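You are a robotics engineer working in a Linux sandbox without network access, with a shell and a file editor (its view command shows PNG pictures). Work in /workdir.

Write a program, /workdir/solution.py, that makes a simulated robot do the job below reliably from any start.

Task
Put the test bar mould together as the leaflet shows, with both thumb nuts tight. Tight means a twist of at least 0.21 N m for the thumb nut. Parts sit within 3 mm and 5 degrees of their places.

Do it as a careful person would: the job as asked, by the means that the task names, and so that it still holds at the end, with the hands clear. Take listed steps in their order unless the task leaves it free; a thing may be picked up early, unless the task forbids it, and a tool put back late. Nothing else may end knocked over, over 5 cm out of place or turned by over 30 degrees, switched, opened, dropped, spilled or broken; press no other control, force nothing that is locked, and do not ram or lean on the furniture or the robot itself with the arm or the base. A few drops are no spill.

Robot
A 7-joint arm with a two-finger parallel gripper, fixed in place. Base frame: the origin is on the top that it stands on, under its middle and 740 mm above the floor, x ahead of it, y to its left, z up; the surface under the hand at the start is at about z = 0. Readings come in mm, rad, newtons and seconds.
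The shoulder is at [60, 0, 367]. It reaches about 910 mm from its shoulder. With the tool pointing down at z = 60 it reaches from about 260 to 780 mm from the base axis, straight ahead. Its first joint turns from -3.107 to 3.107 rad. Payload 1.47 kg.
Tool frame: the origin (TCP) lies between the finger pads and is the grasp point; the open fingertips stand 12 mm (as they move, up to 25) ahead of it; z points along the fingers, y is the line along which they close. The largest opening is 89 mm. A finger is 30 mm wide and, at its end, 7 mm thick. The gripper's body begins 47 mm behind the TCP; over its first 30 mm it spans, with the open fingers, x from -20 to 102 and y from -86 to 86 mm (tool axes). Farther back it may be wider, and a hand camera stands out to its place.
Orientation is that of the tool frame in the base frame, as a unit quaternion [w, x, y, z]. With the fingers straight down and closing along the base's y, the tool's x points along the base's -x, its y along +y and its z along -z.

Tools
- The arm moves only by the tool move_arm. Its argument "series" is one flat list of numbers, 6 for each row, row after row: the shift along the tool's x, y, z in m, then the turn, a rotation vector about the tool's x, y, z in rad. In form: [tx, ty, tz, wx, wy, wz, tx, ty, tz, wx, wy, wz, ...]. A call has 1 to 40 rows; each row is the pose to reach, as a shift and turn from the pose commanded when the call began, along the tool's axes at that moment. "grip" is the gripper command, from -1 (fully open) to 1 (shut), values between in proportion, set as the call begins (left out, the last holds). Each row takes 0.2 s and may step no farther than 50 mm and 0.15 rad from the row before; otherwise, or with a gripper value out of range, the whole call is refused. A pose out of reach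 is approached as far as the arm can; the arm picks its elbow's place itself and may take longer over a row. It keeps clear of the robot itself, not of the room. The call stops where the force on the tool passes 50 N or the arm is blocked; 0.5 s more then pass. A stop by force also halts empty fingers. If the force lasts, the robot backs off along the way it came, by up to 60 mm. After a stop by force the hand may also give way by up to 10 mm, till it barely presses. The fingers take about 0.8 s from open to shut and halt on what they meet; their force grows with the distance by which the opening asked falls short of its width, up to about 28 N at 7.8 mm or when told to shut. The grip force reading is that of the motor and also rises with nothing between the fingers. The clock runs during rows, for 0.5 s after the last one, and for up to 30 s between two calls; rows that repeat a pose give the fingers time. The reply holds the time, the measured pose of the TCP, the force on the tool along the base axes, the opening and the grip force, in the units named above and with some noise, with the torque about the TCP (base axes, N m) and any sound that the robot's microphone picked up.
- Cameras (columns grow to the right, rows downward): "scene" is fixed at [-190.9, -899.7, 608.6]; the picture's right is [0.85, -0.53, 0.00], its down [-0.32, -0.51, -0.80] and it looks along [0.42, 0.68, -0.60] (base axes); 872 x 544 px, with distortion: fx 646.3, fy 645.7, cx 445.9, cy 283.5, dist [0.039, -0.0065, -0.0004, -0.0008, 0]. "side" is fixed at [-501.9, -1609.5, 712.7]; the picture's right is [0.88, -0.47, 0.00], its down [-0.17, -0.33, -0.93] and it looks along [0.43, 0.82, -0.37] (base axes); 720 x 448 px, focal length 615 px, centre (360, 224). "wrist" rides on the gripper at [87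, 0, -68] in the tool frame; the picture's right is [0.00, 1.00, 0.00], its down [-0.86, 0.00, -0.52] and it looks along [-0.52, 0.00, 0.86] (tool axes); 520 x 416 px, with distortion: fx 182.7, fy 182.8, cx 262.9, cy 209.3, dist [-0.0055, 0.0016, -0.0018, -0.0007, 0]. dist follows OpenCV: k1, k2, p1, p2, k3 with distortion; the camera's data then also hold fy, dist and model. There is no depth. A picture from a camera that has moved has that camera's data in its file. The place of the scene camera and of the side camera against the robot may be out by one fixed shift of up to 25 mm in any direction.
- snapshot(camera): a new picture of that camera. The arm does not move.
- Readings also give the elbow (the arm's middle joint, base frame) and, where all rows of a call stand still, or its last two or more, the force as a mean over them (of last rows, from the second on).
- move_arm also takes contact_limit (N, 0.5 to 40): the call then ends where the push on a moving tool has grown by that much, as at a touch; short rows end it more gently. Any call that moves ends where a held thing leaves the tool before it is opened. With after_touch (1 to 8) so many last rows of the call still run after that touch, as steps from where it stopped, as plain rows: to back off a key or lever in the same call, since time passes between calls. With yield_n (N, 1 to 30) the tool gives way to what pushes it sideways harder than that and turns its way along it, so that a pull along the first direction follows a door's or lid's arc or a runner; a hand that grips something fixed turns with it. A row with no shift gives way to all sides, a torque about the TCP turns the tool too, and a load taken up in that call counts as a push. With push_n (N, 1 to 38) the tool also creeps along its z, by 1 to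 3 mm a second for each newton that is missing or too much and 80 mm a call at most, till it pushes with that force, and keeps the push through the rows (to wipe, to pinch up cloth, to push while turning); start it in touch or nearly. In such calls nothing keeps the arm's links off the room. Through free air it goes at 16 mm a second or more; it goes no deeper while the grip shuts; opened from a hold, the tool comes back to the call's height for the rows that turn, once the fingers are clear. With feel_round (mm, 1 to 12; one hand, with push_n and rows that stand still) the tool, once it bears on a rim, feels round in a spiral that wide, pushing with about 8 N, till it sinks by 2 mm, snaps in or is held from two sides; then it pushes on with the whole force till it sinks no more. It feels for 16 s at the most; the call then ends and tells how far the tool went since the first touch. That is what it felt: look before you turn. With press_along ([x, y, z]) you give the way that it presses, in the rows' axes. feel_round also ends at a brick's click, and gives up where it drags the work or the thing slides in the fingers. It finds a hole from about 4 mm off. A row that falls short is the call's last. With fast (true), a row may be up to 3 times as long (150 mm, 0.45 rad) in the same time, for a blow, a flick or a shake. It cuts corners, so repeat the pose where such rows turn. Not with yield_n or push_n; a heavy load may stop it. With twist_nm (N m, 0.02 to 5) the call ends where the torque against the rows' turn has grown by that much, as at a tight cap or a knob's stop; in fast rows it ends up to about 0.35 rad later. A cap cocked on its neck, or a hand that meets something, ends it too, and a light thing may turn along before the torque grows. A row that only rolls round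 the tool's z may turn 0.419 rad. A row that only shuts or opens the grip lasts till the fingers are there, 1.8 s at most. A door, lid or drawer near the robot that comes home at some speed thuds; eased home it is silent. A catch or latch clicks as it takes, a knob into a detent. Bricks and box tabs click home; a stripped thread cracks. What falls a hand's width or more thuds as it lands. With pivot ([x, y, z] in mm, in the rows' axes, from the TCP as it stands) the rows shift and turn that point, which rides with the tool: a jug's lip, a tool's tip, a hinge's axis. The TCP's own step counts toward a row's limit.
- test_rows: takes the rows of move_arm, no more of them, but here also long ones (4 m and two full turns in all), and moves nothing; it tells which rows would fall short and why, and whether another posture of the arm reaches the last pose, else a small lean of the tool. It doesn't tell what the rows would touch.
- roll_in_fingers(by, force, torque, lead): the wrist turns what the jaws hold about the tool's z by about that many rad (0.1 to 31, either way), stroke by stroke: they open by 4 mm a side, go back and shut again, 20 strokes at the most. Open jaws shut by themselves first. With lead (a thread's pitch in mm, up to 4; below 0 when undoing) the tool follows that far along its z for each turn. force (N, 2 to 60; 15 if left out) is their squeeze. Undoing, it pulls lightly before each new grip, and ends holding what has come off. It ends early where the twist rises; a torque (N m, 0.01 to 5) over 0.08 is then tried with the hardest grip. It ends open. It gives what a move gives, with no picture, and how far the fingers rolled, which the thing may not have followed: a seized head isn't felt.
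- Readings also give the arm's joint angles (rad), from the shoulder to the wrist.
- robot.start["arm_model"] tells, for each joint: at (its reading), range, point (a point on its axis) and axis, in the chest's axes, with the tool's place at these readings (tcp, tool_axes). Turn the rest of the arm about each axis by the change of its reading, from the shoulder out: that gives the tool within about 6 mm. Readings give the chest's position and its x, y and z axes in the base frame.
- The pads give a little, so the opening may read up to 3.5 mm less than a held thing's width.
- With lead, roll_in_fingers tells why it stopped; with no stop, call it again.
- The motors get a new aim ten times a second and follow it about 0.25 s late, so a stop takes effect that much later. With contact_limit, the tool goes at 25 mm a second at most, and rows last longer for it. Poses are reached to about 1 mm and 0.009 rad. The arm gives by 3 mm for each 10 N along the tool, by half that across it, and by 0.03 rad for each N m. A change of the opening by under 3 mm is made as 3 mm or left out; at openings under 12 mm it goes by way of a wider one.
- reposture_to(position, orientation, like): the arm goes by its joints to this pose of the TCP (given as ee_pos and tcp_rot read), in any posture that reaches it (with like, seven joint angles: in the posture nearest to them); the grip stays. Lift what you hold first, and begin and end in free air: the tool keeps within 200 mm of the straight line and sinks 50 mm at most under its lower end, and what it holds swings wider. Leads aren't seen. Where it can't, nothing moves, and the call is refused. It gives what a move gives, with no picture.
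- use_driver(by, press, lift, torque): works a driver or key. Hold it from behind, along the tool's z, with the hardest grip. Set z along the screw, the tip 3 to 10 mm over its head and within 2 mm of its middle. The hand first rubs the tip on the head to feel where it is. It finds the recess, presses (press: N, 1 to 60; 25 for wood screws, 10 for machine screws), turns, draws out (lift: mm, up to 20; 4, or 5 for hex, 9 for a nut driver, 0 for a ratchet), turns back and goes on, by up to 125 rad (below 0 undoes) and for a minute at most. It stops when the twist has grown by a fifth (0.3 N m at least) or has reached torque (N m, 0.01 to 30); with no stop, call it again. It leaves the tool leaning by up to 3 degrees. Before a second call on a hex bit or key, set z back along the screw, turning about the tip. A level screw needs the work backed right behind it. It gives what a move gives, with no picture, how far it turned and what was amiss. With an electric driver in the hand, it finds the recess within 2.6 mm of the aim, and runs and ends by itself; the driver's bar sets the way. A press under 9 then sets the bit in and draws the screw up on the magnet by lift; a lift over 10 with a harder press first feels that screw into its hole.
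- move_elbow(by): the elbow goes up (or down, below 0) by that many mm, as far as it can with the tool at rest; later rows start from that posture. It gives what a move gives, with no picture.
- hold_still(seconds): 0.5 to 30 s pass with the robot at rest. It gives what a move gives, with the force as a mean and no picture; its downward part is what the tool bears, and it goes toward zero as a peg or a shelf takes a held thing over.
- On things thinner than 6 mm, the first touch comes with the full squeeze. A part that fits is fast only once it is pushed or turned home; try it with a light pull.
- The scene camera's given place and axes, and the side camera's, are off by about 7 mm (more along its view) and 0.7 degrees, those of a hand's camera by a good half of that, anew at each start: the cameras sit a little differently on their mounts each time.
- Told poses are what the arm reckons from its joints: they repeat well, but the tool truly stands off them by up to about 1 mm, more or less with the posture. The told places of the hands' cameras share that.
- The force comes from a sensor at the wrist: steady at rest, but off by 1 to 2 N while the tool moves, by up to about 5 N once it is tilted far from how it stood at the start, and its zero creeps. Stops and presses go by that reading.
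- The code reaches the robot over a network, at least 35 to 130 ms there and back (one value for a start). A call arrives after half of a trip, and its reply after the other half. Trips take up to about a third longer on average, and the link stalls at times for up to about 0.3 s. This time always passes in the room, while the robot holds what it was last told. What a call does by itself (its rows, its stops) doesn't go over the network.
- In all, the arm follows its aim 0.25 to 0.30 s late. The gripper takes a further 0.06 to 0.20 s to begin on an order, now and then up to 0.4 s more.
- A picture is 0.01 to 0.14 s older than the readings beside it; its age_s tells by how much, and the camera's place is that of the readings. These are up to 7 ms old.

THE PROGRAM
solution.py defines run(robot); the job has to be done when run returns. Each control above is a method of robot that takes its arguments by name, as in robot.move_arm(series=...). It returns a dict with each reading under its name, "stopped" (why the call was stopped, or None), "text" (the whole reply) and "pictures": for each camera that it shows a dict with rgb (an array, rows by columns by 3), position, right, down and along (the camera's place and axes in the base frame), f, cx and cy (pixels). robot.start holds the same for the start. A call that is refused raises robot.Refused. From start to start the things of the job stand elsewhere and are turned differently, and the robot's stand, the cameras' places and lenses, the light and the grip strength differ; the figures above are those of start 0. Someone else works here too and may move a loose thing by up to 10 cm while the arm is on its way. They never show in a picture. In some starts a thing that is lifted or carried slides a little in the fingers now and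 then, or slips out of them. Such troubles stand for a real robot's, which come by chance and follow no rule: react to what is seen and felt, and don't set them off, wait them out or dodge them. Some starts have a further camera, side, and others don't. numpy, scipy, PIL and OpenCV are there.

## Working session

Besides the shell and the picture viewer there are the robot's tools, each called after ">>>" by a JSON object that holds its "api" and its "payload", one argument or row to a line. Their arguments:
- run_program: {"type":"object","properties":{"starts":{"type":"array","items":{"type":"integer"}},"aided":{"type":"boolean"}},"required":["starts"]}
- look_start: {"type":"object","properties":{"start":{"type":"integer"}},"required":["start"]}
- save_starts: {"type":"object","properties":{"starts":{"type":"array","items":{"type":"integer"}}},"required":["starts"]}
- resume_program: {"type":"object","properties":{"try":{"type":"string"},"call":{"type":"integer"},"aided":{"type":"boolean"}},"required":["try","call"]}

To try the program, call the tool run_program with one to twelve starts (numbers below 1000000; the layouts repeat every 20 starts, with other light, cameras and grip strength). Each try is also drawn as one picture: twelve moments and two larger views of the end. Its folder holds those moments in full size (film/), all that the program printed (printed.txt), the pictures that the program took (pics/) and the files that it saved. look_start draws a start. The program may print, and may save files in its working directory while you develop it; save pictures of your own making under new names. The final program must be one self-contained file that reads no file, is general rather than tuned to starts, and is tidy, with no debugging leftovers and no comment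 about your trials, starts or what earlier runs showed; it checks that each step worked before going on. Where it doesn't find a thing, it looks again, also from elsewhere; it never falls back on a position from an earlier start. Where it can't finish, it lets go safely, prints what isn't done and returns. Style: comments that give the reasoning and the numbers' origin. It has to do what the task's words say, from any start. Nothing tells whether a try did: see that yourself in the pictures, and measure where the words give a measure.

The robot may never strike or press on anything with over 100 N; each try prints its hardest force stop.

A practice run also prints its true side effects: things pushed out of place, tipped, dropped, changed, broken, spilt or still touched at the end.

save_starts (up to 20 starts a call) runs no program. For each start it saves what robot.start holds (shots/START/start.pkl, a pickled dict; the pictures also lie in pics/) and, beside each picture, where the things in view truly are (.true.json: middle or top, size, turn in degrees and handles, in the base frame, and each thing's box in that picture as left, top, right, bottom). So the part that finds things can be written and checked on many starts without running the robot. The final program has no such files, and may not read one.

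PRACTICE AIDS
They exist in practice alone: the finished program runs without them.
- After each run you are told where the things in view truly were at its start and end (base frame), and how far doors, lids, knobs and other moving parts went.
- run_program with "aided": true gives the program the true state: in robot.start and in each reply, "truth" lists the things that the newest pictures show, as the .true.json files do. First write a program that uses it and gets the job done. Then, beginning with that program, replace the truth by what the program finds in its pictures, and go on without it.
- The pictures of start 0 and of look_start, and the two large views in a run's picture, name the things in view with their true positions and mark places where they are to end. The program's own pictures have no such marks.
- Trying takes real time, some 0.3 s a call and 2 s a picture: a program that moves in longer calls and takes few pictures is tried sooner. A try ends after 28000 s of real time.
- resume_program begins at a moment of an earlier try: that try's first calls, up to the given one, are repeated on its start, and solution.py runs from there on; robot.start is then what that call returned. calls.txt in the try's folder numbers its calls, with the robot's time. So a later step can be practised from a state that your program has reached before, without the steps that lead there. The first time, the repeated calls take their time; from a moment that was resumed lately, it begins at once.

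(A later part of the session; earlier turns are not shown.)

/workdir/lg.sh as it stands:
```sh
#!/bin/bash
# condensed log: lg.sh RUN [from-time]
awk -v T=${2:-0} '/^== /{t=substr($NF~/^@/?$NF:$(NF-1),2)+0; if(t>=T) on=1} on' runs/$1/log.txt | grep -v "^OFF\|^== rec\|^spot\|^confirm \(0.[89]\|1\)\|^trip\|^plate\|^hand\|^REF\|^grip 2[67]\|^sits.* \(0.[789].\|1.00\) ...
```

```bash
cd /workdir && cat src/e_scene.py
```

```text
# ----------------------------------------------------------------- the scene

TABLE = boxes((-1500, 1500, -1500, 1500, -50, 0))
# The stand's foot under the slab.
FOOT = boxes((-110, 80, -80, 160, 0, 68))
# A wall may stand right behind the leaflet's foot (in its frame).
WALL = boxes((-1000, 1000, 200, 300, 0, 1000))
# Well over the leaflet, which at 265 mm is the tallest thing on the table.
SURVEY_HEIGHT = 350.0
COUNTS = {shape: len(places) for shape, places in seats()}
# How far a part's pose may be off in its own axes before a fit, for fit().
ON_TABLE = (3, 3, 0, 0, 0, 0.03)
# From close by, the arm's errors also seem to lift and tilt things a little.
AS_SEEN = (3, 3, 1.5, 0.004, 0.004, 0.02)


class Scene:
    """What is known to be where, and the looking that tells it. `placed` lists the
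    (shape, seat) of the parts in the mould, `lost` parts as they were last seen."""

    def __init__(self, robot, arm):
        self.robot, self.arm = robot, arm
        self.told_mount, self.mount = None, np.eye(4)
        self.plate = self.leaflet = self.holder = None
        self.loose, self.placed, self.lost = [], [], []
        self.mould_in_doubt = False
        self.random = np.random.default_rng(0)

    def solids(self, *without):
        parts = [self.plate, self.leaflet, self.holder, *self.loose]
        return solids_of(part for part in parts if part and part not in without)

    def around(self, *parts):
        """What the hand must not touch when it handles some parts."""
        return joined(self.solids(*parts), self.leaflet.at @ WALL)

    def obstacles(self):
        # Until the leaflet is found, it may stand anywhere.
        return joined(TABLE, self.around(), solids_of(self.lost)) if self.leaflet else shifted(TABLE, z=275)

    def headroom(self):
        """The height at which fingertips and loads travel: 20 mm over the studs and the parts."""
        return max(STUD_TOP, highest(solids_of(self.loose + self.lost))) + 20

    def snapshot(self):
        return View(self.robot.snapshot(camera="wrist")["pictures"]["wrist"])

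    def mounted(self, view):
        view.eye = view.told @ self.mount
        view.mask_hand(view.told @ inverse(self.told_mount), self.arm.opening)
        return view

    def look(self, past_load=True):
        view = self.mounted(self.snapshot())
        if past_load and len(self.arm.load):
            view.mask(view.tool @ self.arm.load)
        # Pictures and readings place the tool up to 1 mm apart.
        view.to_arm = self.arm.tool @ inverse(view.tool)
        return view

    def look_at(self, target, away, earlier, slant):
        """A picture of a point from about `away` mm, if possible with the camera on
        another side than in the earlier views. A slant view tells heights better."""
        options = []
        for yaw, pitch, far in itertools.product(np.arange(12) * PI / 6, (0.3, 0, -0.3, -0.6), (1, 1.4)):
            tool = pointing_down(0, 0, 0, yaw, pitch)
            # The fingers hide the picture's lower part, so aim above its middle.
            tool[:3, 3] = target - carry(tool @ self.told_mount, [0, -0.3 * far * away, far * away])
            if clearance(tool @ self.arm.carried(), joined(self.obstacles(), stand_boxes(tool))) < 25:
                continue
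            eye = carry(tool, self.told_mount[:3, 3])
            around = target + ring(0, 0, 0, 0.3 * away)[:, :3]
            blind = hidden(eye, around, joined(stand_boxes(tool), self.solids()), 70).mean()
            alike = [math.cos(yaw - heading(view.tool)) for view in earlier]
            cost = self.arm.strain(tool) + 6 * blind + 0.7 * sum(alike) + 2 * pitch ** 2 + 5 * far
            if slant:
                # Some chance in the choice makes a second search differ from the first.
                close = [0.7 - np.linalg.norm(eye - view.eye[:3, 3]) / away for view in earlier]
                cost += 2.2 * pitch + 1.5 * max([0, *alike]) + 9 * max([0, *close]) + self.random.uniform(0, 0.5)
            options.append((cost, tool))
        for _, tool in sorted(options, key=lambda option: option[0])[:6]:
            try:
                self.arm.travel(self.obstacles(), tool)
                return self.look()
            except Setback:
                continue
        raise Setback("no place to look at %s from" % np.round(target))

    def look_from_sides(self, target, away, count=3, slant=True):
        """Some pictures of a point, as far as they can be had."""
        views = []
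        for _ in range(count):
            with contextlib.suppress(Setback):
                views.append(self.look_at(target, away, views, slant))
        return views

    def look_round(self, x, y):
        """Three pictures from high above a place, a third of a turn apart. They
        also give a first calibration of the camera."""
        views, mounts, yaw = [], [], heading(self.arm.aim)
        for turn in (0, 2 * PI / 3, -2 * PI / 3):
            self.arm.travel(self.obstacles(), pointing_down(x, y, SURVEY_HEIGHT, yaw + turn))
            views.append(self.snapshot())
            mounts.append(untwist(inverse(self.arm.tool) @ views[-1].told))
        self.told_mount = twist(np.mean(mounts, 0))
        self.mount = mount_by_fingers([self.mounted(view) for view in views])
        return [self.mounted(view) for view in views]

    def spot(self, shape, views, centre, radius, wanted=1, cell=2.0):
        """Up to `wanted` new parts of a shape that the views show, best first."""
        others, found, chosen = joined(SLAB, self.solids()), [], []
        for at, mistake in itertools.product(seek(shape, views, centre, radius, others, cell, 12 + 4 * wanted),
                                             [pose(), *MISTAKES.get(shape, [])]):
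            part = Part(shape, at @ mistake)
            if self.plausible(part, views, others):
                # Plate and leaflet come first, when the camera's tilt is not yet well known.
                mount = None if self.leaflet else self.mount
                fit([part], views, (2 * cell, 2 * cell, 0, 0, 0, 0.1), others, mount=mount)
                share, count = match(part, views, others)
                # Few visible samples can match by chance.
                found.append((share * count / (count + len(shape.sketch) / 2), part))
        found.sort(key=lambda pair: -pair[0])
        # Shadows and the furniture's edges match up to 0.55, and 0.65 for the row's long lines.
        least = {ROW: 0.7, PLATE: 0.5, LEAFLET: 0.5}.get(shape, 0.6)
        for merit, part in found:
            if merit > least and clearance(part.solids, solids_of(chosen)) > 0:
                chosen.append(part)
        print('spot', shape.name, wanted, ' '.join('%.2f' % m for m, p in found if p in chosen or clearance(p.solids, solids_of(chosen)) > 0)[:30])  #dev
        return chosen[:wanted]

    def plausible(self, part, views, others):
        """Not inside something else, and right in colour; a leaflet faces the plate."""
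        if clearance(part.solids, joined(FOOT, others)) < -3:
            return False
        if part.shape is LEAFLET:
            return carry(inverse(part.at), self.plate.at[:3, 3])[1] < 0
        return right_colour(part, views, others)

    def find_plate(self):
        """Look round from above the hand's start, then from in front of the arm."""
        start = self.arm.aim[:2, 3]
        self.arm.move(pointing_down(*start, SURVEY_HEIGHT, heading(self.arm.aim)), opening=FULL_OPENING)
        for place in (start, (380, 0), (300, -250), (300, 250)):
            views = self.look_round(*place)
            for self.plate in self.spot(PLATE, views, place, 520, cell=3):
                self.calibrate(views)
                return views
        raise Setback("the base plate was not found")

    def find_leaflet(self, views):
        for target in ([0, 0, 0], [0, 200, 0], [0, -200, 0]):
            views += self.look_from_sides(carry(self.plate.at, target), 400, 2, slant=False)
            self.calibrate(views)
            for self.leaflet in self.spot(LEAFLET, views, self.plate.at[:2, 3], 360, cell=4):
                self.note_fixtures()
                return
        raise Setback("the leaflet, which the hand has to keep clear of, was not found")

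    def centre_leaflet(self, views):
        """A frame that is printed 10 mm inside the card's sides may have been taken for
        them. The true sides are where it is lighter inside than outside."""
        others = joined(SLAB, self.solids(self.leaflet))
        inner, outer = (carry(LEAFLET_FACE, [(side * (210 + way * off), y, 0) for side in (1, -1)
                                             for off in (2, 5, 8) for y in range(20, 300, 20)]) for way in (-1, 1))

        def contrast(at):
            total = 0
            for view in views:
                pixels = view.pixels(carry(at, [inner, outer]))
                seen = view.sample(view.clear, pixels).all(0) & ~hidden(view.eye[:3, 3], carry(at, outer), others)
                light = np.log(view.sample(view.image, pixels)[..., 0] + DARK)
                total += np.clip(light[0] - light[1], -0.15, 0.15)[seen].sum()
            return total

        for _ in range(2):
            self.leaflet.at = max((self.leaflet.at @ pose(x) for x in range(-15, 16)), key=contrast)
            fit([self.leaflet], views, (0.5, 3, 0, 0, 0, 0.02), others)
        self.note_fixtures()

    def note_fixtures(self):
        # The forearm stays over the mould's height everywhere.
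        self.arm.fixtures = joined(SLAB, shifted(TABLE, z=PLATE_TOP + BAR_HEIGHT), self.leaflet.solids,
                                   self.leaflet.at @ WALL)

    def orient_plate(self, views):
        """The outline leaves a half turn open; the short pins, which stand out
        from the smooth top, settle it."""
        pins = np.array([[(x, y, PLATE_TOP + z) for z in (3, 8, 13)] for x, y in SHORT_PINS])
        turns = [self.plate.at, self.plate.at @ pose(yaw=PI)]
        contrasts = [cv2.GaussianBlur(view.tensor[..., ::2].sum(2), (0, 0), 1) for view in views]
        evidence = [sum(np.log(0.01 + np.sqrt(view.sample(busy, view.pixels(carry(at, pins)))).mean(1)).sum()
                        for view, busy in zip(views, contrasts)) for at in turns]
        print('pins', np.round(evidence, 1))  #dev
        self.plate.at = turns[int(np.argmax(evidence))]

    def lying(self, shape):
        return [part for part in self.loose if part.shape.kind is shape]

    def missing(self, shape):
        return COUNTS[shape] - len(self.lying(shape)) - sum(kind is shape for kind, _ in self.placed)

    def place(self, shape, seat):
        self.placed.append((shape, seat))
        self.plate.shape = assembled(self.placed)

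    def collect(self, views, shape):
        """Add the missing parts of a shape that the views show."""
        if shape is not DIVIDER:
            self.loose += self.spot(shape, views, self.plate.at[:2, 3], 620, self.missing(shape))
            return
        for row in self.spot(ROW, views, self.plate.at[:2, 3], 620):
            self.holder = Part(HOLDER, row.at)
            self.loose += [Part(DIVIDER, row.at @ at) for at in IN_HOLDER]

    def calibrate(self, views):
        """Solve for the camera's seat on the hand, with all that is found so far."""
        for _ in range(2):
            self.mount = fit([self.plate] + self.loose, views, ON_TABLE,
                             joined(SLAB, self.solids(self.plate, self.holder, *self.loose)), mount=self.mount)

    def survey(self):
        """Find the plate and the leaflet from high up, then the parts from lower down,
        with more views for as long as one is missing."""
        self.plate = self.leaflet = self.holder = None
        self.loose = []
        far, near = self.find_plate(), []
        self.find_leaflet(far)
        for again in (False, True, True):
            if any(map(self.missing, COUNTS)):
                near += [view for x, away in ((-320, 280), (0, 210), (320, 280))
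                         for view in self.look_from_sides(carry(self.plate.at, [x, 0, 0]), away, 2, slant=again)]
                self.take_stock(far, near)
        self.outline_table()

    def outline_table(self):
        """The table reaches at least as far as the things on it."""
        corners = [carry(box, [(x, y, -1) for x, y in oblong(1, 1)]) for box in self.solids()]
        self.arm.table = cv2.convexHull(np.vstack([SHOULDER, *corners])[:, :2].astype(np.float32))

    def take_stock(self, far, near):
        """The plainest parts come first: they improve the calibration that the others need."""
        self.calibrate(far + near)
        self.orient_plate(far[-2:] + near)
        for shape in filter(self.missing, (DIVIDER, STRAP, BLOCK, BAR, NUT)):
            self.collect(near, shape)
            self.calibrate(far + near)
        self.centre_leaflet(far + near)
        print('mount', six(self.mount), 'plate', show(self.plate.at), [self.missing(shape) for shape in COUNTS])  #dev

    def confirm(self, view, target, spread=ON_TABLE):
        """Fit a loose part and its neighbours in a new view. Those that should show
        but don't are taken off the list, to be searched for."""
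        near = [part for part in self.loose if distance(part.at, target.at) < 200]
        for part in near:
            others, before = joined(SLAB, self.solids(part, self.holder)), part.at
            fit([part], [view], spread, others)
            share, count = match(part, [view], others)
            if part is target: print('confirm %.2f %d' % (share, count), six(inverse(before) @ part.at), len(near))  #dev
            # From above, too little shows of a part on end to tell. Where a search has
            # overruled this look before, half of the part's edges may be lost in shade.
            least_share = 0.55 if part is target and not part.proven else 0.3
            least_count = 30 * part.shape.on_end if part is target else len(part.shape.sketch) / 2
            if part is not target or share < least_share:
                part.at = before
            if share < least_share and count >= least_count:
                print('lost', part.shape.name, show(before), '%.2f %d' % (share, count))  #dev
                self.lose(part)
        if any(part not in self.loose for part in near):
            raise Setback("a part is no longer where it was")

    def lose(self, part):
        self.loose.remove(part)
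        self.lost.append(part)

    def evidence(self, part, views, others):
        """Fit a guess at a fallen part. Gives by how many edge samples it beats the
        65 in a hundred that a wrong guess can match, and whether it rests on something."""
        shape, (length, width, height) = part.shape, part.shape.size
        rest = min([0, *LEANING.get(shape, [])], key=lambda pitch: abs(math.sin(pitch) + part.at[2, 0]))
        leans = np.abs(part.at[2, :3] - tilted(rest)[2, :3]).max() > 0.005
        sway = (6 / max(width, height), 5 / max(length, height)) if leans else (0, 0)
        fit([part], views, (4, 4, 4, *sway, 5 / length), others)
        if shape is LYING_NUT:
            # It is round, so its y can be taken to be level.
            axis = pose(z=height / 2)
            part.at = part.at @ axis @ tilted(0, -math.atan2(*part.at[2, 1:3])) @ inverse(axis)
        if leans and clearance(part.solids, joined(FOOT, others)) > 3:
            # With nothing to lean on, it can only rest on the table.
            level = at_height(levelled(part.at) @ tilted(rest), shape.solids, 0)
            part.at = shifted(level, *(part.solids - level @ shape.solids)[0, :2, 3])
            return self.evidence(part, views, others)
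        solid, (share, count) = joined(TABLE, FOOT, others), match(part, views, others)
        # It can't be inside anything, but for pins in its holes, its ends in slots and a millimetre's error.
        if overlap(part.solids, solid) > 0.25 or not right_colour(part, views, others):
            return -math.inf, False
        # Two more free angles always match a little better; the shaded sides of a part on end show less.
        return (count * (share - 0.65 - 0.04 * leans + 0.08 * shape.on_end - 0.6 * spill(part, views)),
                clearance(part.solids, solid) < 3 and lowest(part.solids) > -3 and part.at[2, 2] > 0.6)

    def sifted(self, kind, views):
        """Some views with all left out that can't be a missing part of a kind."""
        others = joined(SLAB, self.solids())
        alike = self.lying(kind) + [Part(kind, self.plate.at @ seat) for shape, seat in self.placed if shape is kind]
        return [view.only(kind.colour, solids_of(alike) if kind.colour in VIVID else others, others) for view in views]

    def recognise(self, kind, views, centre, radius, expected=None):
        """The parts of a kind that some views may show round a place, in any stance,
        best first. Round an `expected` one, they may also lean and lie higher up."""
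        if not views:
            return []
        others = joined(SLAB, self.solids())
        views = self.sifted(kind, views)
        heights = np.arange(0, 100 if expected else 70, 3.0)
        field = EdgeField(views, centre, radius, kind.radius + 25, heights, others, 3)
        rated = []

        def rate(guesses, trust=1.0):
            for part in guesses:
                merit, rests = self.evidence(part, views, others)
                rated.append((trust * merit, rests, part))
            rated.sort(key=lambda entry: -entry[0])

        def near(part):
            sway = (np.array([1, 1, 0]) * (part.at[2, 2] < 0.9999) + [0, 0, 1]) * 2 / part.shape.radius
            return [Part(part.shape, shifted(part.at @ twist(np.r_[0, 0, 0, turn * sway]), *shift * 2.5))
                    for shift, turn in self.random.normal(0, 1, (8, 2, 3))]

        rate(Part(shape, at @ mistake) for shape in STANCES[kind] for at in seek_fallen(shape, field, bool(expected))
             for mistake in [pose(), *MISTAKES.get(shape, [])])
        # A fit can end on a neighbouring edge, so the best guesses are tried again from close by.
        for best in (4, 3, 2):
            rate([guess for _, _, part in rated[:best] for guess in near(part)])
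        if expected:
            # It is believed over a near tie, such as between a lying block's two ends. On end
            # in a slot, a divider leans by up to 0.055 rad.
            leaning = [Part(expected.shape, expected.at @ tilted(0, lean)) for lean in (-0.05, -0.02, 0.02, 0.05)]
            rate(near(expected) + leaning * expected.shape.on_end, 1.25)
        found = [part for merit, rests, part in rated if rests and merit > 10]
        rated = [(merit, part) for merit, rests, part in rated if rests and merit > 10]  #dev
        print('recognise', kind.name, np.round(centre), len(views), [('%.0f' % m, p.shape.name[-7:], '%.2f' % match(p, views, others)[0], six(p.at)) for m, p in rated[:1] + [r for r in rated if r[1].shape is not rated[0][1].shape or distance(r[1].at, rated[0][1].at) > 6][:1]])  #dev
        for part in found:
            if lowest(part.solids) < 3:
                part.at = at_height(part.at, part.shape.solids, 0)
        return found

    def add_found(self, parts):
        for part in parts[:1]:
            part.proven = any(last.shape is part.shape and distance(last.at, part.at) < 4 for last in self.lost)
            self.loose.append(part)
        self.lost = [part for part in self.lost if self.missing(part.shape.kind)]

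    def glimpses(self, kind, views, centre, radius):
        """The places round a centre where some views seem to show a missing part of a kind."""
        if kind.colour in VIVID:
            return splashes(self.sifted(kind, views), centre, radius, joined(SLAB, self.solids()))
        return [part.solids[0, :3, 3] for part in self.recognise(kind, views, centre, radius)[:1]]

    def follow_up(self, kind, views, centre):
        """Look closely at each place within reach where some views seem to show a missing part."""
        for place in self.glimpses(kind, views, centre, 330) if views else ():
            print('glimpse', kind.name, place.round())  #dev
            if self.missing(kind) and np.linalg.norm(place - SHOULDER) < REACH:
                close = self.look_from_sides(place, 180)
                self.add_found(self.recognise(kind, close, place[:2], 55 + kind.radius / 2, Part(kind, pose(*place))))

    def search(self, shape):
        """Look for each lost part round the place where it was last seen: a person moves
        things by up to 100 mm, and they mostly fall less far. Those of a shape that are
        still missing are sought all over the table."""
        for last in list(self.lost):
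            kind, centre = last.shape.kind, last.at[:2, 3]
            if self.missing(kind):
                views = self.look_from_sides(np.r_[centre, 15 + last.shape.height / 2], 200)
                found = self.recognise(kind, views, centre, 115, last)
                self.add_found(found)
                if not found:
                    self.follow_up(kind, views, centre)
        for x in (0, -350, 350):
            if self.missing(shape):
                centre = carry(self.plate.at, [x, 0, 0])
                self.follow_up(shape, self.look_from_sides(centre, 300), centre[:2])

    def mould_in(self, views):
        """The mould's pose as some views have it. It stands loose, so it may have slid."""
        mould, others = Part(self.plate.shape, self.plate.at), joined(SLAB, self.solids(self.plate))
        slides = [pose(x, y, 0, yaw) for x, y, yaw in itertools.product((0, -5, 5), (0, -5, 5), (0, -0.05, 0.05))]
        share = refit(mould, views, AS_SEEN, others, self.plate.at @ slides, 0.7)
        print('plate', six(inverse(self.plate.at) @ mould.at), '%.2f %d' % match(mould, views[-1:], others))  #dev
        if share < 0.55:
            self.mould_in_doubt = True
            raise Setback("the mould is not where it was")
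        if distance(self.plate.at, mould.at) > 3 or angle_between(self.plate.at, mould.at) > 0.02:
            self.plate.at = pose(*mould.at[:2, 3], 0, heading(mould.at))
        return mould.at

    def find_mould_again(self):
        views, old = self.look_from_sides(self.plate.at[:3, 3], 280), self.plate.at
        mould, others = Part(self.plate.shape, old), joined(SLAB, self.solids(self.plate))
        found = seek(PLATE, views, old[:2, 3], 130, others) if views else []
        # The outline leaves a half turn open; the nearer heading is the likelier.
        starts = [min(at, at @ pose(yaw=PI), key=lambda at: angle_between(at, old)) for at in found]
        if refit(mould, views, ON_TABLE, others, [old] + starts, 0.8) < 0.55:
            raise Setback("the mould was not found again")
        print('mould again', show(old), show(mould.at))  #dev
        self.plate.at, self.mould_in_doubt = mould.at, False

    def sits(self, part, seat, views):
        """Whether some views show a part at a pose in the plate's frame. It is also
        looked for higher up and aslant, where it may have stuck."""
        expected = self.mould_in(views) @ seat
        starts = [expected @ twist([0, 0, lift, 0, tilt, 0]) for lift in range(0, 33, 4)
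                  for tilt in (0, 0.08, -0.08, 0.16, -0.16) if abs(tilt) * part.shape.length / 2 < lift + 2]
        share = refit(part, views, (1, 1, 1, 0.005, 0.01, 0.02), joined(SLAB, self.solids(part)), starts, 0.75)
        print('sits', part.shape.name, six(inverse(expected) @ part.at), '%.2f' % share)  #dev
        # The task allows 3 mm and 0.087 rad.
        return share > 0.5 and distance(part.at, expected) < 2.9 and angle_between(part.at, expected) < 0.06

    def seated(self, part, seat, views):
        """As sits(), but a second look from close by has the last word against a part."""
        return (self.sits(part, seat, views)
                or self.sits(part, seat, self.look_from_sides((self.plate.at @ seat)[:3, 3], 170)))

    def vacant(self, shape, places):
        """The seats still to fill. Those near the robot are the hardest, so they come
        first and get the choice of parts."""
        filled = [at for kind, at in self.placed if kind is shape]
        return sorted((seat for seat in places if all(distance(at, seat) >= 1 for at in filled)),
                      key=lambda seat: (self.plate.at @ seat)[0, 3])

    def inspect(self, shape):
        """Look at the parts of one step from three sides. Any that doesn't sit counts as loose again."""
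        views = self.look_from_sides(carry(self.plate.at, [0, 0, PLATE_TOP]), 200)
        self.mould_in(views)
        for seat in [seat for kind, seat in self.placed if kind is shape]:
            self.placed = [entry for entry in self.placed if entry[1] is not seat]
            self.plate.shape = assembled(self.placed)
            self.loose.append(Part(shape, self.plate.at @ seat))
            if self.seated(self.loose[-1], seat, views):
                self.loose.pop()
                self.place(shape, seat)
            else:
                print('! unseated', shape.name)  #dev
                self.lose(self.loose[-1])
```

```bash
cd /workdir && cat src/f_plan.py; cat dev_drop.py; cat dev_run.py
```

```text
# ------------------------------------------------------------------ planning

# (cost, pitch) of the hand on a part: upright is best.
PITCHES = [(8 * pitch ** 2, pitch) for pitch in (0, 0.15, -0.15, 0.3, -0.3, 0.5, -0.5, 0.7, -0.7, 0.9, -0.9)]
# For a quarter turn, the hand leans one way to take the part and the other way to put
# it down. It can lean farther, and sees more, with the camera on its upper side.
LEANS = [(0, 1.0), (0.3, 0.85), (0.5, 1.12), (0.8, 0.7), (0.8, -0.57),
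         (1.2, -0.72), (1.3, -0.45), (1.5, -0.1), (1.5, 0)]
# Points on a finger's pad, from the middle of its tip.
PAD = np.array([(x, 0, -z) for x in range(-15, 16) for z in range(25)], float)

# The part, its pose as the hold sees it, the tool's pose in its frame, and
# the pose in the plate's frame to bring it to.
Plan = collections.namedtuple("Plan", "part start hold goal")


@functools.lru_cache(maxsize=None)
def holds(shape, turning):
    """The ways to hold a shape, as (cost, tool pose in its frame): deep and in the middle is best."""
    found, half_length = [], shape.size[0] / 2
    behind_pads = np.array([box for box in hand_boxes(shape.width) if box[2, 3] < -20])
    for (rank, depth), offset, (cost, pitch) in itertools.product(enumerate(shape.depths), shape.offsets,
                                                                  LEANS if turning else PITCHES):
        # A pitched fingertip leads with a corner; what counts is where the pad bears.
        height = shape.height - depth + 15 * abs(math.sin(pitch))
        tips = pointing_down(0, 0, height, PI * (turning and pitch <= 0), pitch)
        points = carry(tips, PAD)
        shift = shape.solids[0, 0, 3] + offset - points[points[:, 2] < shape.height, 0].mean()
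        if turning:
            # The pads must not stand out beyond the end that goes down.
            shift = min(shift, half_length - 1.5 - points[:, 0].max())
        hold = shifted(tips, x=shift) @ pose(z=-tip_ahead(shape.width))
        cost += 0.6 * rank + (offset / (0.2 * shape.length)) ** 2
        if turning:
            # The pads' area on the part; a nut offers only its middle half. The longer the
            # part and the farther off its middle, the more it takes to keep it from swinging.
            flat = (0.5 if shape.kind is NUT else 1, 1, 1)
            bite = (np.abs(carry(inverse(shape.solids[0]), points + [shift, 0, 0])) < flat).all(1).sum()
            needed = min(0.65 * shape.size[0], 25 + 6 * abs(offset))
            if bite >= needed and clearance(hold @ behind_pads, shape.solids) >= 2:
                found.append((cost + 30 / bite, hold))
        else:
            # A part that is not the same after a half turn can be held from either end.
            found += [(cost, pose(yaw=turn) @ hold) for turn in ((0, PI) if shape.period > PI else (0,))]
    return found


def backed_off(tool):
    """The pose 25 mm higher from which open fingers get round a part: not straight
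    above if the part leans, since they have to move along its sides."""
    up = np.array([0, 0, 1]) - tool[2, 1] * tool[:3, 1]
    return shifted(tool, *(25 * up / np.linalg.norm(up)))


class Planner:
    """Chooses how to take a part so that it can also be put where it belongs."""

    def __init__(self, arm, scene):
        self.arm, self.scene = arm, scene
        self.shunned = []  # tool poses at which something went wrong

    def effort(self, tool, hand, others, *onward):
        """The cost of coming down to a tool pose and going on from there; infinite
        if the hand would touch something or the arm can't do it."""
        if lowest(tool @ hand) < 0.5 or lowest(tool @ joined(BODY, CAMERA)) < 6:
            return math.inf
        entry = backed_off(tool)
        top = at_height(entry, hand, max(self.scene.headroom() + 25, lowest(entry @ hand)))
        way = [tool, blend(tool, entry, 0.5), entry, blend(entry, top, 0.3), top]
        way += steps_through([tool, *onward], 40, 0.3)
        gap = min(min(clearance(t @ hand, others, 6), clearance(t @ hand, stand_boxes(t), 6) - 0.5) for t in way)
        if gap < 1:
            return math.inf
        failed = sum(distance(tool, other) < 20 and angle_between(tool, other) < 0.2 for other in self.shunned)
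        return ((6 - gap) / 3) ** 2 + self.arm.strain(top, tool, *onward) + 4 * failed

    def best_places(self, shape, places, frame, hold, others):
        """Of some places (cost, pose in a frame) for a shape, those that are easiest to reach with a hold."""
        hand, rated = hand_boxes(shape.opening, shape.width), []
        options = [(cost + self.arm.strain(frame @ at @ hold), cost, at) for cost, at in places
                   if clearance(frame @ at @ hold @ hand, others, 2) >= 1]
        # The strain at the place itself is quick to reckon, and the effort is never less.
        for least, cost, at in sorted(options, key=lambda option: option[0]):
            if least < min([effort + 1 for effort, _ in rated], default=math.inf):
                rated.append((cost + self.effort(frame @ at @ hold, hand, others), at))
        return sorted((pair for pair in rated if pair[0] < math.inf), key=lambda pair: pair[0])[:2]

    def choose(self, parts, goals, turning=False):
        """The cheapest plan that takes one of some like parts to one of the goals
        (cost, pose in the plate's frame), or None: a best-first search."""
        shape, scene = parts[0].shape, self.scene
        order, refused = itertools.count(), set()

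        def allowed(tool):
            if tool.tobytes() in refused or not self.arm.allows(tool):
                refused.add(tool.tobytes())
            return tool.tobytes() not in refused

        def with_goal(plan):
            return [(more, plan._replace(goal=goal)) for more, goal in
                    self.best_places(shape, goals, scene.plate.at, plan.hold, scene.around(*parts))]

        def with_part(plan):
            return [(more, plan._replace(part=part, start=start)) for part in parts for more, start in
                    self.best_places(shape, shape.alike([(0, part.at)]), np.eye(4), plan.hold, scene.around(part))]

        # A plan is filled in step by step: the hold, then the end that offers less choice.
        queue = sorted((cost, next(order), Plan(None, None, hold, None)) for cost, hold in holds(shape, turning))
        while queue:
            cost, _, plan = heapq.heappop(queue)
            steps = []
            if plan.goal is None and (plan.part or len(goals) <= 12):
                steps = with_goal(plan)
            elif plan.part is None:
                steps = with_part(plan)
            elif allowed(scene.plate.at @ plan.goal @ plan.hold) and allowed(plan.start @ plan.hold):
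                print('plan %.1f' % cost, shape.name, show(plan.start), six(inverse(pointing_down(0, 0, 0, 0)) @ plan.hold), show(plan.goal), len(refused))  #dev
                return plan
            for more, step in steps:
                heapq.heappush(queue, (cost + more, next(order), step))
        return None

    def spare_places(self, part, turning=False):
        """Free places on the table to set a part down at, turned or as it is, as goals.
        Best are those with room for a leaning hand, at an easy reach and near."""
        scene, spots, costs = self.scene, [], []
        others = joined(FOOT, SLAB, scene.around(part))
        for spot in itertools.product(range(0, 700, 25), range(-600, 600, 25)):
            reach = math.hypot(*(spot - SHOULDER[:2]))
            if 250 < reach < 620 and cv2.pointPolygonTest(self.arm.table, spot, True) > 10:
                room = clearance(pose(*spot) @ boxes((-1, 1, -1, 1, 0, 100)), others, 130)
                spots.append(spot)
                costs.append(abs(reach - 420) / 100 + ((130 - room) / 50) ** 2 + math.dist(spot, part.at[:2, 3]) / 400)
        shape, turn = (part.shape.onto, inverse(part.shape.turn)) if turning else (part.shape, np.eye(4))
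        places = [(cost + self.next_turn(shape, at, others), inverse(scene.plate.at) @ at @ turn)
                  for spot, cost in zip(*thinned(np.array(spots), np.array(costs), 70, 5))
                  for at in (pose(*spot, 0, yaw) for yaw in np.arange(8) * PI / 4)
                  if clearance(at @ shape.solids, others) > 20]
        return [place for place in places if place[0] < math.inf]

    def slots(self, part):
        """The bars' free slots, as goals at which a flat divider stands on end, 4 mm into one."""
        scene, on_end = self.scene, part.shape.onto
        stands = [(0, seat @ pose(end * (DIVIDER.length - on_end.length - 1) / 2))
                  for seat in scene.vacant(DIVIDER, dict(seats())[DIVIDER]) for end in (1, -1)]
        places = [(self.next_turn(on_end, scene.plate.at @ at, scene.around(part)), at) for _, at in stands]
        return [(cost, at @ inverse(part.shape.turn)) for cost, at in on_end.alike(places) if cost < math.inf]

    def next_turn(self, shape, at, others):
        """What it would cost to take a part from a pose for the next turn that it needs."""
        if not isinstance(shape, Tipped):
            return 0
        hand, hold = hand_boxes(shape.opening), min(holds(shape, True), key=lambda pair: pair[0])[1]
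        yaws = (0,) if shape.period > PI else (0, PI)
        return min(self.effort(at @ pose(yaw=yaw) @ hold, hand, others) for yaw in yaws)

    def shifts(self, part):
        """Ways to slide a part, as (cost, shift): to where it has room round it and is within reach."""
        # What it rests on is no obstacle.
        body, found = shifted(part.solids, z=3), []
        others = joined(FOOT, self.scene.solids(part))
        others = others[[clearance(body, box[None]) > -1 for box in others]]
        least = min(2, clearance(body, others)) - 0.5
        for length, way in itertools.product((15, 35, 60, 110, 170), np.arange(16) * PI / 8):
            shift = length * np.array([math.cos(way), math.sin(way)])
            end = part.at[:2, 3] + shift
            rooms = [clearance(shifted(body, *step), others) for step in np.linspace(shift, 0 * shift, 8)]
            reach = math.hypot(*(end - SHOULDER[:2]))
            if min(rooms) > least and cv2.pointPolygonTest(self.arm.table, end.tolist(), True) > -15:
                found.append((length / 100 + ((30 - rooms[0]) / 8) ** 2 + max(0, reach - 630, 230 - reach) / 10
                              + max(0, 25 - clearance(shifted(body, *shift, 50), SLAB)) / 4, shift))
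        return sorted(found, key=lambda pair: pair[0])[:4]

    def drag(self, part):
        """For a part that the fingers can't take where it lies: the pose, in its frame, of
        the shut fingers on its top, and the shift to draw it by. They may lean, with a
        corner on it, to reach farther."""
        hand, others, options = hand_boxes(0), self.scene.around(part), []
        out = part.at[:2, 3] - SHOULDER[:2]
        for (cost, shift), share, pitch, turn in itertools.product(
                self.shifts(part), (0, 0.35, -0.35, 0.6, -0.6), (0, 0.4, 0.7, 0.9, 1.05), np.arange(4) * PI / 2):
            tool = (pointing_down(*carry(part.solids[0], [share, 0, 1]), math.atan2(out[1], out[0]) + turn, pitch)
                    @ pose(15 * (pitch > 0), 0, -tip_ahead(0)))
            effort = self.effort(tool, hand, others, shifted(tool, *shift))
            options.append((cost + 3 * share ** 2 + pitch + effort, tool, shift))
        for cost, tool, shift in sorted(options, key=lambda option: option[0]):
            if cost < math.inf and self.arm.allows(tool):
                return inverse(part.at) @ tool, shift
        raise Setback("the fingers can't get at the %s" % part.shape.name)

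    def stroke(self, seat):
        """The tool poses between which to roll a nut: upright, with the fingertips 3 mm
        over its seat, and as far apart as the arm has room for."""
        hand, others, options = hand_boxes(NUT.opening), self.scene.solids(), []
        for yaw, length in itertools.product(np.arange(12) * PI / 6, (2.8, 2.0, 1.2)):
            start = self.scene.plate.at @ seat @ pointing_down(0, 0, 3 + tip_ahead(NUT.width), yaw)
            end = start @ pose(yaw=length)
            options.append((self.effort(start, hand, others, end) - length, start, end))
        for cost, start, end in sorted(options, key=lambda option: option[0]):
            # Near its column, the robot wants more room for the camera at some headings.
            if cost < math.inf and all(map(self.arm.allows, [start, *steps_through([start, end], 1, 0.35)])):
                print('stroke %.1f' % cost, show(start), show(end))  #dev
                return start, end
        raise Setback("the hand has no room to turn the nut")

import zlib
INJ = dict(k=None, rg=None, seen=set())
P_DROP, P_TILT, SEED = {BAR: 0.15, DIVIDER: 0.25, BLOCK: 0.5, STRAP: 0.5, NUT: 0.6}, 0.4, 2
_take, _go = _Job.take, Arm.go
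def take(self, plan):
    rg = INJ['rg'] = INJ['rg'] or np.random.default_rng(SEED + zlib.crc32(np.array(self.robot.start['ee_pos']).tobytes()))
    n = len(self.scene.placed); INJ['k'] = None; INJ['job'] = self
    if n not in INJ['seen'] and rg.random() < P_DROP[plan.part.shape.kind]:
        INJ['k'] = rg.uniform(0, 1) * distance(plan.start, self.scene.plate.at @ plan.goal); INJ['to'] = self.scene.plate.at @ plan.goal
    INJ['seen'].add(n); _take(self, plan)
def go(self, goal, posture):
    _go(self, goal, posture)
    if self.width and INJ['k'] is not None and np.linalg.norm((self.aim @ inverse(INJ['job'].hold) - INJ['to'])[:2, 3]) < max(INJ['k'], 60):
        INJ['k'] = None; rg = INJ['rg']; back = self.aim; kind = INJ['job'].held.shape; t = (0, 0)
        if rg.random() < P_TILT:
            t = (rg.uniform(0, 0.9) * (kind.length < 50), rg.choice([-1, 1]) * rg.uniform(0.25, 0.8))
            aim = at_height(back @ tilted(*t), self.carried(), 88)
            if clearance(aim @ self.carried(), joined(stand_boxes(aim), INJ['job'].scene.obstacles())) > 10 and self.can_move(aim, back): self.move(aim)
            else: t = (0, 0)
        print('inject', kind.name, np.round(t, 2), (self.aim @ inverse(INJ['job'].hold))[:3, 3].round(), 'in plate', (inverse(INJ['job'].scene.plate.at) @ self.aim @ inverse(INJ['job'].hold))[:2, 3].round())
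        self.grip(self.width + 14); self.move(back); self.grip(0)
_Job.take, Arm.go = take, go
_slip_on = _Job.slip_on
def slip_on(self, at, depth):
    n = ('in', len(self.scene.placed))
    if n not in INJ['seen'] and INJ['rg'].random() < 0.2:
        INJ['seen'].add(n); target = at @ self.hold; print('inject at entry', self.held.shape.name)
        self.arm.move(shifted(target, z=depth + 4)); self.lower(shifted(target, z=depth - INJ['rg'].uniform(-4, min(15, depth - 2))), TOUCH)
        self.arm.grip(self.arm.width + 8); self.arm.grip(0)
    INJ['seen'].add(n)
    return _slip_on(self, at, depth)
_Job.slip_on = slip_on

import pickle, base64, re
STATE = None; TAG = ''; JOB = []
import builtins, io
def print(*a, **k):
    f = io.StringIO(); builtins.print(*a, **k, file=f); t = f.getvalue()
    open('log.txt', 'a').write(t)
    if t.startswith(('Not', 'Done', '! slip', '! uns')): builtins.print(t[:150].rstrip())
class Counted:
    refs = 0; truths = []
    def __init__(s, r): s.r, s.start, s.Refused, s.time, s.truth = r, r.start, r.Refused, r.start['time_s'], {}; s.last = r.start
    def __getattr__(s, n):
        def f(**k):
            try: out = getattr(s.r, n)(**k)
            except s.Refused as e:
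                s.refs += 1; s.refs < 8 and print('REF', *([np.round(k['position']), np.round(k['like'], 1), np.round(s.last['joint angles'], 1)] if 'like' in k else [n, str(e)[:200]])); raise
            if 'left the tool' in str(out.get('stopped')) or n != 'test_rows' and re.search('thud|click|crack|sound|heard', out.get('text', '')): print('! slip?', n, out['time_s'], np.round(s.last['ee_pos']), np.round(out['ee_pos']), out['finger_gap'], re.findall('.{0,20}(?:thud|click|crack|sound|heard).{0,30}', out['text']))
            if n == 'reposture_to' and (out['stopped'] or np.abs(np.array(out['joint angles']) - k['like']).max() > 0.25): print('OFF', np.round(s.last['joint angles'], 2), 'like', np.round(k['like'], 2), 'got', np.round(out['joint angles'], 2), np.round(k['position']), np.round(out['ee_pos']))
            if n == 'snapshot': s.truths = (s.truths + [out.get('truth', [])])[-3:]
            s.time = out.get('time_s', s.time); s.last = out if 'joint angles' in out else s.last
            return out
        return f
SH = {s.name: s for s in (PLATE, HOLDER, LEAFLET, *[x for v in STANCES.values() for x in v + [v[1].onto]])}
def dump(job, tag=''):
    sc = job.scene; d = lambda p: p and (p.shape.name, p.at)
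    pickle.dump(dict(m=sc.mount, t=sc.told_mount, one=[d(p) for p in (sc.plate, sc.leaflet, sc.holder, job.held)], loose=[d(p) for p in sc.loose],
                     placed=[(k.name, a) for k, a in sc.placed], aim=job.arm.aim, lost=[d(p) for p in sc.lost], opening=job.arm.opening, attempts=job.attempts, hold=job.hold, tag=tag, table=job.arm.table, plan=job.plan and tuple(job.plan)[1:]), open('state_%.1f.pkl' % job.robot.time, 'wb'))
    print('== %s @%.1f' % (tag, job.robot.time), job.robot.refs or ''); job.robot.refs = 0
def restore(job):
    s = pickle.loads(base64.b64decode(STATE)); sc = job.scene; u = lambda p: p and Part(SH[p[0]], p[1])
    sc.mount, sc.told_mount, job.arm.aim, job.hold = s['m'], s['t'], s['aim'], s['hold']
    sc.plate, sc.leaflet, sc.holder, job.held = map(u, s['one']); sc.loose = [u(p) for p in s['loose']]; [sc.place(SH[k], a) for k, a in s['placed']]
    global TAG; TAG = s.get('tag', ''); job.note_hold(job.held, job.hold); job.plan = s.get('plan') and Plan(job.held, *s['plan'])
    job.grasp = job.hold; sc.survey = lambda: None; sc.lost = [u(p) for p in s.get('lost', [])]; job.attempts = s.get('attempts', 0)
    sc.outline_table(); sc.note_fixtures()
    if s.get('table') is not None: job.arm.table = s['table']
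    if TAG == 'setback': job.recover()
_Job = Job
def Job(robot):
    if STATE: robot.start.setdefault('arm_model', {'range': RANGE})
    job = _Job(Counted(robot)); JOB.append(job)
    if STATE: restore(job)
    return job
_recognise = Scene.recognise
def recognise(self, kind, views, centre, radius, expected=None):
    R = _recognise(self, kind, views, centre, radius, expected); job = JOB[0]; dump(job, 'rec')
    pickle.dump((kind.name, len(views), centre, radius, expected and (expected.shape.name, expected.at), job.robot.truths), open('rec_%.1f.pkl' % job.robot.time, 'wb'))
    T = {tuple(t['centre']): t for T in job.robot.truths for t in T if kind.name.split()[-1] in t['name']}
    known = [carry(p.at, [0, 0, kind.height / 2]) for p in self.loose] + [carry(self.plate.at @ a, [0, 0, kind.height / 2]) for k, a in self.placed]
    print('  true', [(list(map(int, c)), int(t['yaw']), t.get('tilt')) for c, t in T.items() if min([np.linalg.norm(k - c) for k in known], default=99) > 5], 'found', R and R[0].solids[0][:3, 3].round())
    return R
Scene.recognise = recognise
_measure = _Job.measure
def measure(self, views):
    plate = _measure(self, views); part = self.arm.tool @ inverse(self.hold); sh = self.held.shape
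    T = self.robot.truths[-1]; est = carry(part, [0, 0, sh.height / 2])
    mine = [t for t in T if sh.name.split()[-1] in t['name'] and np.linalg.norm(est - t['centre']) < 8]; base = [t for t in T if 'base plate' in t['name']]
    if mine and base:
        e = (np.array(mine[0]['centre']) - base[0]['centre']) - (est - carry(plate, [0, 0, 32.5]))
        print('AIM', sh.name.split()[-1], len(views), (levelled(self.arm.tool)[:3, :3].T @ e).round(2), end=' | ')
    return plate
_Job.measure = measure
```

```bash
cd /workdir && cat t41.py; ls runs/051_start143 | grep rec_ ; W=190 ./lg.sh 051_start145 | sed 's/AIM[^|]*|//' | awk '/== thumb nut/{f=1} f' | head -130
```

```text
from t26 import *
def rec(run,t):
    run='runs/'+run; S=state(run,t); sc=scene_of(S); k,n,c,r,e,T=pickle.load(open('%s/rec_%.1f.pkl'%(run,t),'rb'))
    i=pic_index(run,t+0.11); V=[st_view(run,S,j,S['opening']) for j in range(i-n,i)]
    kind=SH[k]; T={tuple(t['centre']):t for X in T for t in X if kind.name.split()[-1] in t['name']}
    known=[carry(p.at,[0,0,kind.height/2]) for p in sc.loose]+[carry(sc.plate.at@a,[0,0,kind.height/2]) for _,a in sc.placed]
    T=[t for c_,t in T.items() if min([np.linalg.norm(k-c_) for k in known],default=99)>5]
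    return sc,kind,V,c,r,e and Part(SH[e[0]],e[1]),T
if __name__=='__main__':
    rows=[]
    for a in sys.argv[1:]:
        run,t=a.split('@'); sc,kind,V,c,r,e,T=rec(run,float(t)); print(a,[(t['centre'],t['yaw'],t.get('tilt')) for t in T],[v.eye[:3,3].round() for v in V])
        R=debug(sc,kind,V,c,r,4)
        rows.append(sheet(V,R[:1],sc,T[0]['centre'] if T else (*c,20),50,4))
    cv2.imwrite('v/a.png',np.vstack(rows))
rec_124.5.pkl
rec_228.2.pkl
rec_359.2.pkl
rec_440.4.pkl
rec_504.5.pkl
rec_716.5.pkl
rec_780.7.pkl
== thumb nut @1543.2 
plan 2.1 thumb nut (91.7,-315.4,0.0|30.0) [0 0 -30.82|0 0 0] (77.0,0.0,56.0|90.0) 0
confirm 0.79 39 [0.09 -0.47 0.00|0 -0 0] 2
 hand [0.24 -0.08 0.28|-0 0.007 -0] 1.00 31 plate [-0.08 0.70 0.62|0.001 -0.002 -0] 0.91 275
 inject at entry thumb nut
down 4.9 in short 4.9 [-1.2  0.4  0. ] [-1.15 -0.51 4.92|-0.002 0.003 -0] True
 ! slip? move_arm 1593.4 [ 473. -238.   92.] [ 473. -239.  107.] 0.0 []
TA: the part has left the fingers
== setback @1593.4 
! dropped thumb nut [ 473. -239.   68.]
recognise thumb nut [ 473. -239.] 3 [('38', 'umb nut', '0.97', '[472.67 -241.01 56.09|0 -0 0.464]')]
  true [([473, -240, 65], 69, 0)] found [ 473. -241.   65.]
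plan 2.1 thumb nut (472.7,-241.0,56.1|-123.4) [0 0 -30.82|0 0 0] (77.0,0.0,56.0|90.0) 0
! slip? move_arm 1640.9 [ 473. -240.   88.] [ 471. -239.  115.] 0.0 []
TA: the part has left the fingers
== setback @1640.9 
! dropped thumb nut [ 471. -239.   85.]
recognise thumb nut [ 471. -239.] 3 [('38', 'umb nut', '0.96', '[470.54 -237.95 56.22|0 -0 -0.269]')]
  true [([471, -237, 65], 79, 0)] found [ 471. -238.   65.]
plan 2.1 thumb nut (470.5,-237.9,56.2|-45.4) [0 0 -30.82|0 0 0] (77.0,0.0,56.0|90.0) 0
! slip? move_arm 1685.7 [ 471. -237.   87.] [ 471. -237.  115.] 0.0 []
TA: the part has left the fingers
== setback @1685.7 
! dropped thumb nut [ 471. -237.   85.]
recognise thumb nut [ 471. -237.] 3 [('36', 'umb nut', '0.95', '[470.09 -237.79 56.08|0 -0 0.330]')]
  true [([470, -237, 65], 67, 0)] found [ 470. -238.   65.]
plan 2.1 thumb nut (470.1,-237.8,56.1|-161.1) [0 0 -30.82|0 0 0] (77.0,0.0,56.0|90.0) 0
! slip? move_arm 1720.4 [ 470. -237.   87.] [ 470. -237.  114.] 0.0 []
TA: the part has left the fingers
== setback @1720.4 
! dropped thumb nut [ 470. -237.   85.]
recognise thumb nut [ 470. -237.] 3 [('37', 'umb nut', '0.96', '[469.76 -236.27 56.24|0 -0 -0.031]')]
  true [([470, -235, 65], 75, 0)] found [ 470. -236.   65.]
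plan 2.1 thumb nut (469.8,-236.3,56.2|-1.8) [0 0 -30.82|0 0 0] (77.0,0.0,56.0|90.0) 0
confirm 0.78 40 [-0.30 0.27 0.00|0 0 0] 1
! slip? move_arm 1759.2 [ 469. -235.   87.] [ 470. -236.  116.] 0.0 []
TA: the part has left the fingers
== setback @1759.2 
! dropped thumb nut [ 470. -236.   85.]
recognise thumb nut [ 470. -236.] 3 [('30', 'umb nut', '0.91', '[469.21 -235.21 56.09|0 -0 0.459]')]
  true [([470, -234, 65], 67, 0)] found [ 469. -235.   65.]
plan 2.1 thumb nut (469.2,-235.2,56.1|-33.7) [0 0 -30.82|0 0 0] (77.0,0.0,56.0|90.0) 0
! slip? move_arm 1793.2 [ 470. -234.   87.] [ 469. -234.  114.] 0.0 []
TA: the part has left the fingers
== setback @1793.2 
! dropped thumb nut [ 470. -235.   84.]
recognise thumb nut [ 470. -235.] 3 [('35', 'umb nut', '0.94', '[468.65 -234.81 56.22|0 -0 0.074]')]
  true [([469, -234, 65], 79, 0)] found [ 469. -235.   65.]
plan 2.1 thumb nut (468.6,-234.8,56.2|-25.7) [0 0 -30.82|0 0 0] (77.0,0.0,56.0|90.0) 0
 hand [0.42 -0.16 -0.09|0 0.007 0] 1.00 30 plate [-0.07 0.67 0.52|-0.003 -0.004 -0] 0.90 275
 down 7.0 feel -0.7 None in short -0.7 [-9.4 -6.7  7.5] [-0.67 -0.25 -0.65|-0.002 -0.021 -0.017] False
SHORT [-0.44  0.38 -0.05  2.25 -0.    0.51  1.12] [-7.62 -3.99 3.34|0.004 -0.004 -0.017] [-0.9 -0.3 -0.3]
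TA: the arm fell short of a pose
== setback @1861.4 
plan 2.1 thumb nut (468.9,-234.3,56.0|87.9) [0 0 -30.82|0 0 0] (77.0,0.0,56.0|-90.0) 0
 hand [-0.13 -0.05 0.14|-0 -0.005 -0] 0.97 30 plate [-0.59 -0.08 0.73|0.001 -0 -0] 0.90 284
 down -0.3 in short -0.3 [-1.2 -0.5  0.2] [-0.39 0.48 -0.29|0 0.002 -0.001] True
== tighten @1888.3 
stroke -1.8 (468.9,-234.3,77.8|27.9) (468.9,-234.3,77.8|-132.5)
== thumb nut @2004.9 
plan 2.3 thumb nut (116.9,-237.1,0.0|-59.9) [1.84 0 -32.78|0 -0.150 0] (-77.0,0.0,56.0|150.0) 0
 hand [0.06 0 0.04|-0 0.004 -0] 1.00 30 plate [-0.01 0.52 0.53|-0.002 -0.002 -0.003] 0.90 286
 inject at entry thumb nut
down 4.2 in short 4.2 [-3.5  1.8 -0.4] [-2.09 0.54 4.22|0.007 0.010 0.005] True
 TA: the part has left the fingers
== setback @2048.9 
! dropped thumb nut [ 621. -238.   61.]
recognise thumb nut [ 621. -238.] 3 [('33', 'umb nut', '0.92', '[622.58 -239.72 56.30|0.029 0.009 -0.543]')]
  true [([623, -239, 65], 171, 0)] found [ 623. -240.   65.]
plan 2.1 thumb nut (622.6,-239.7,56.3|-31.1) [0 0 -30.82|0 0 0] (-77.0,0.0,56.0|-120.0) 0
! slip? move_arm 2093.1 [ 623. -240.   88.] [ 622. -240.  117.] 0.0 []
TA: the part has left the fingers
== setback @2093.1 
! dropped thumb nut [ 622. -239.   86.]
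recognise thumb nut [ 622. -239.] 3 [('32', 'umb nut', '0.92', '[622.52 -240.37 56.23|0 0 -0.406]')]
  true [([623, -239, 65], 171, 0)] found [ 623. -240.   65.]
plan 2.1 thumb nut (622.5,-240.4,56.2|-53.2) [0 0 -30.82|0 0 0] (-77.0,0.0,56.0|-120.0) 0
! slip? move_arm 2137.8 [ 622. -239.   87.] [ 622. -239.  114.] 0.0 []
TA: the part has left the fingers
== setback @2137.8 
! dropped thumb nut [ 623. -240.   85.]
recognise thumb nut [ 623. -240.] 3 [('32', 'umb nut', '0.92', '[622.61 -240.29 56.18|0 -0 -0.161]')]
  true [] found [ 623. -240.   65.]
plan 2.1 thumb nut (622.6,-240.3,56.2|-69.3) [0 0 -30.82|0 0 0] (-77.0,0.0,56.0|-120.0) 0
! slip? move_arm 2181.3 [ 623. -239.   88.] [ 622. -239.  116.] 0.0 []
TA: the part has left the fingers
== setback @2181.3 
! dropped thumb nut [ 623. -240.   86.]
recognise thumb nut [ 623. -240.] 3 [('37', 'umb nut', '0.96', '[622.10 -239.58 56.09|0 0 0.005]')]
  true [([622, -239, 65], 178, 0)] found [ 622. -240.   65.]
plan 2.1 thumb nut (622.1,-239.6,56.1|-119.7) [0 0 -30.82|0 0 0] (-77.0,0.0,56.0|-120.0) 0
! slip? move_arm 2221.2 [ 623. -238.   88.] [ 623. -238.  117.] 0.0 []
TA: the part has left the fingers
== setback @2221.2 
! dropped thumb nut [ 623. -239.   86.]
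recognise thumb nut [ 623. -239.] 3 [('33', 'umb nut', '0.93', '[620.75 -235.80 56.02|0 0 0.301]')]
  true [] found [ 621. -236.   65.]
plan 2.1 thumb nut (620.8,-235.8,56.0|-12.7) [0 0 -30.82|0 0 0] (-77.0,0.0,56.0|-120.0) 0
confirm 0.78 41 [-0.37 0.17 0.00|0 0 0] 1
 hand [0 0 -0.14|-0 -0.005 -0] 1.00 29 plate [1.96 -2.06 0.20|-0.006 -0.001 0.017] 0.70 217
 down 6.5 feel -2.1 None in short -2.1 [ 5.5 -0.7 -0.2] [0.26 1.26 -2.10|0.008 -0.003 -0.052] False
== tighten @2291.2 
stroke -1.8 (619.8,-236.4,77.8|118.9) (619.8,-236.4,77.8|-41.5)
grip 25.5 [-1.9 -1.3 -0.1] 0 roll 5.6 (620.8,-234.1,76.8|-41.7) [-0.9 -0.6 -0.6] 0.02 None 0.02
grip 25.5 [-2.5 -1.9 -0.1] 0 roll 11.2 (621.0,-234.4,76.7|-41.7) [-1.6 -0.7 -0.6] 0 None 0.00
Done: the mould is together and both thumb nuts are tight.
```

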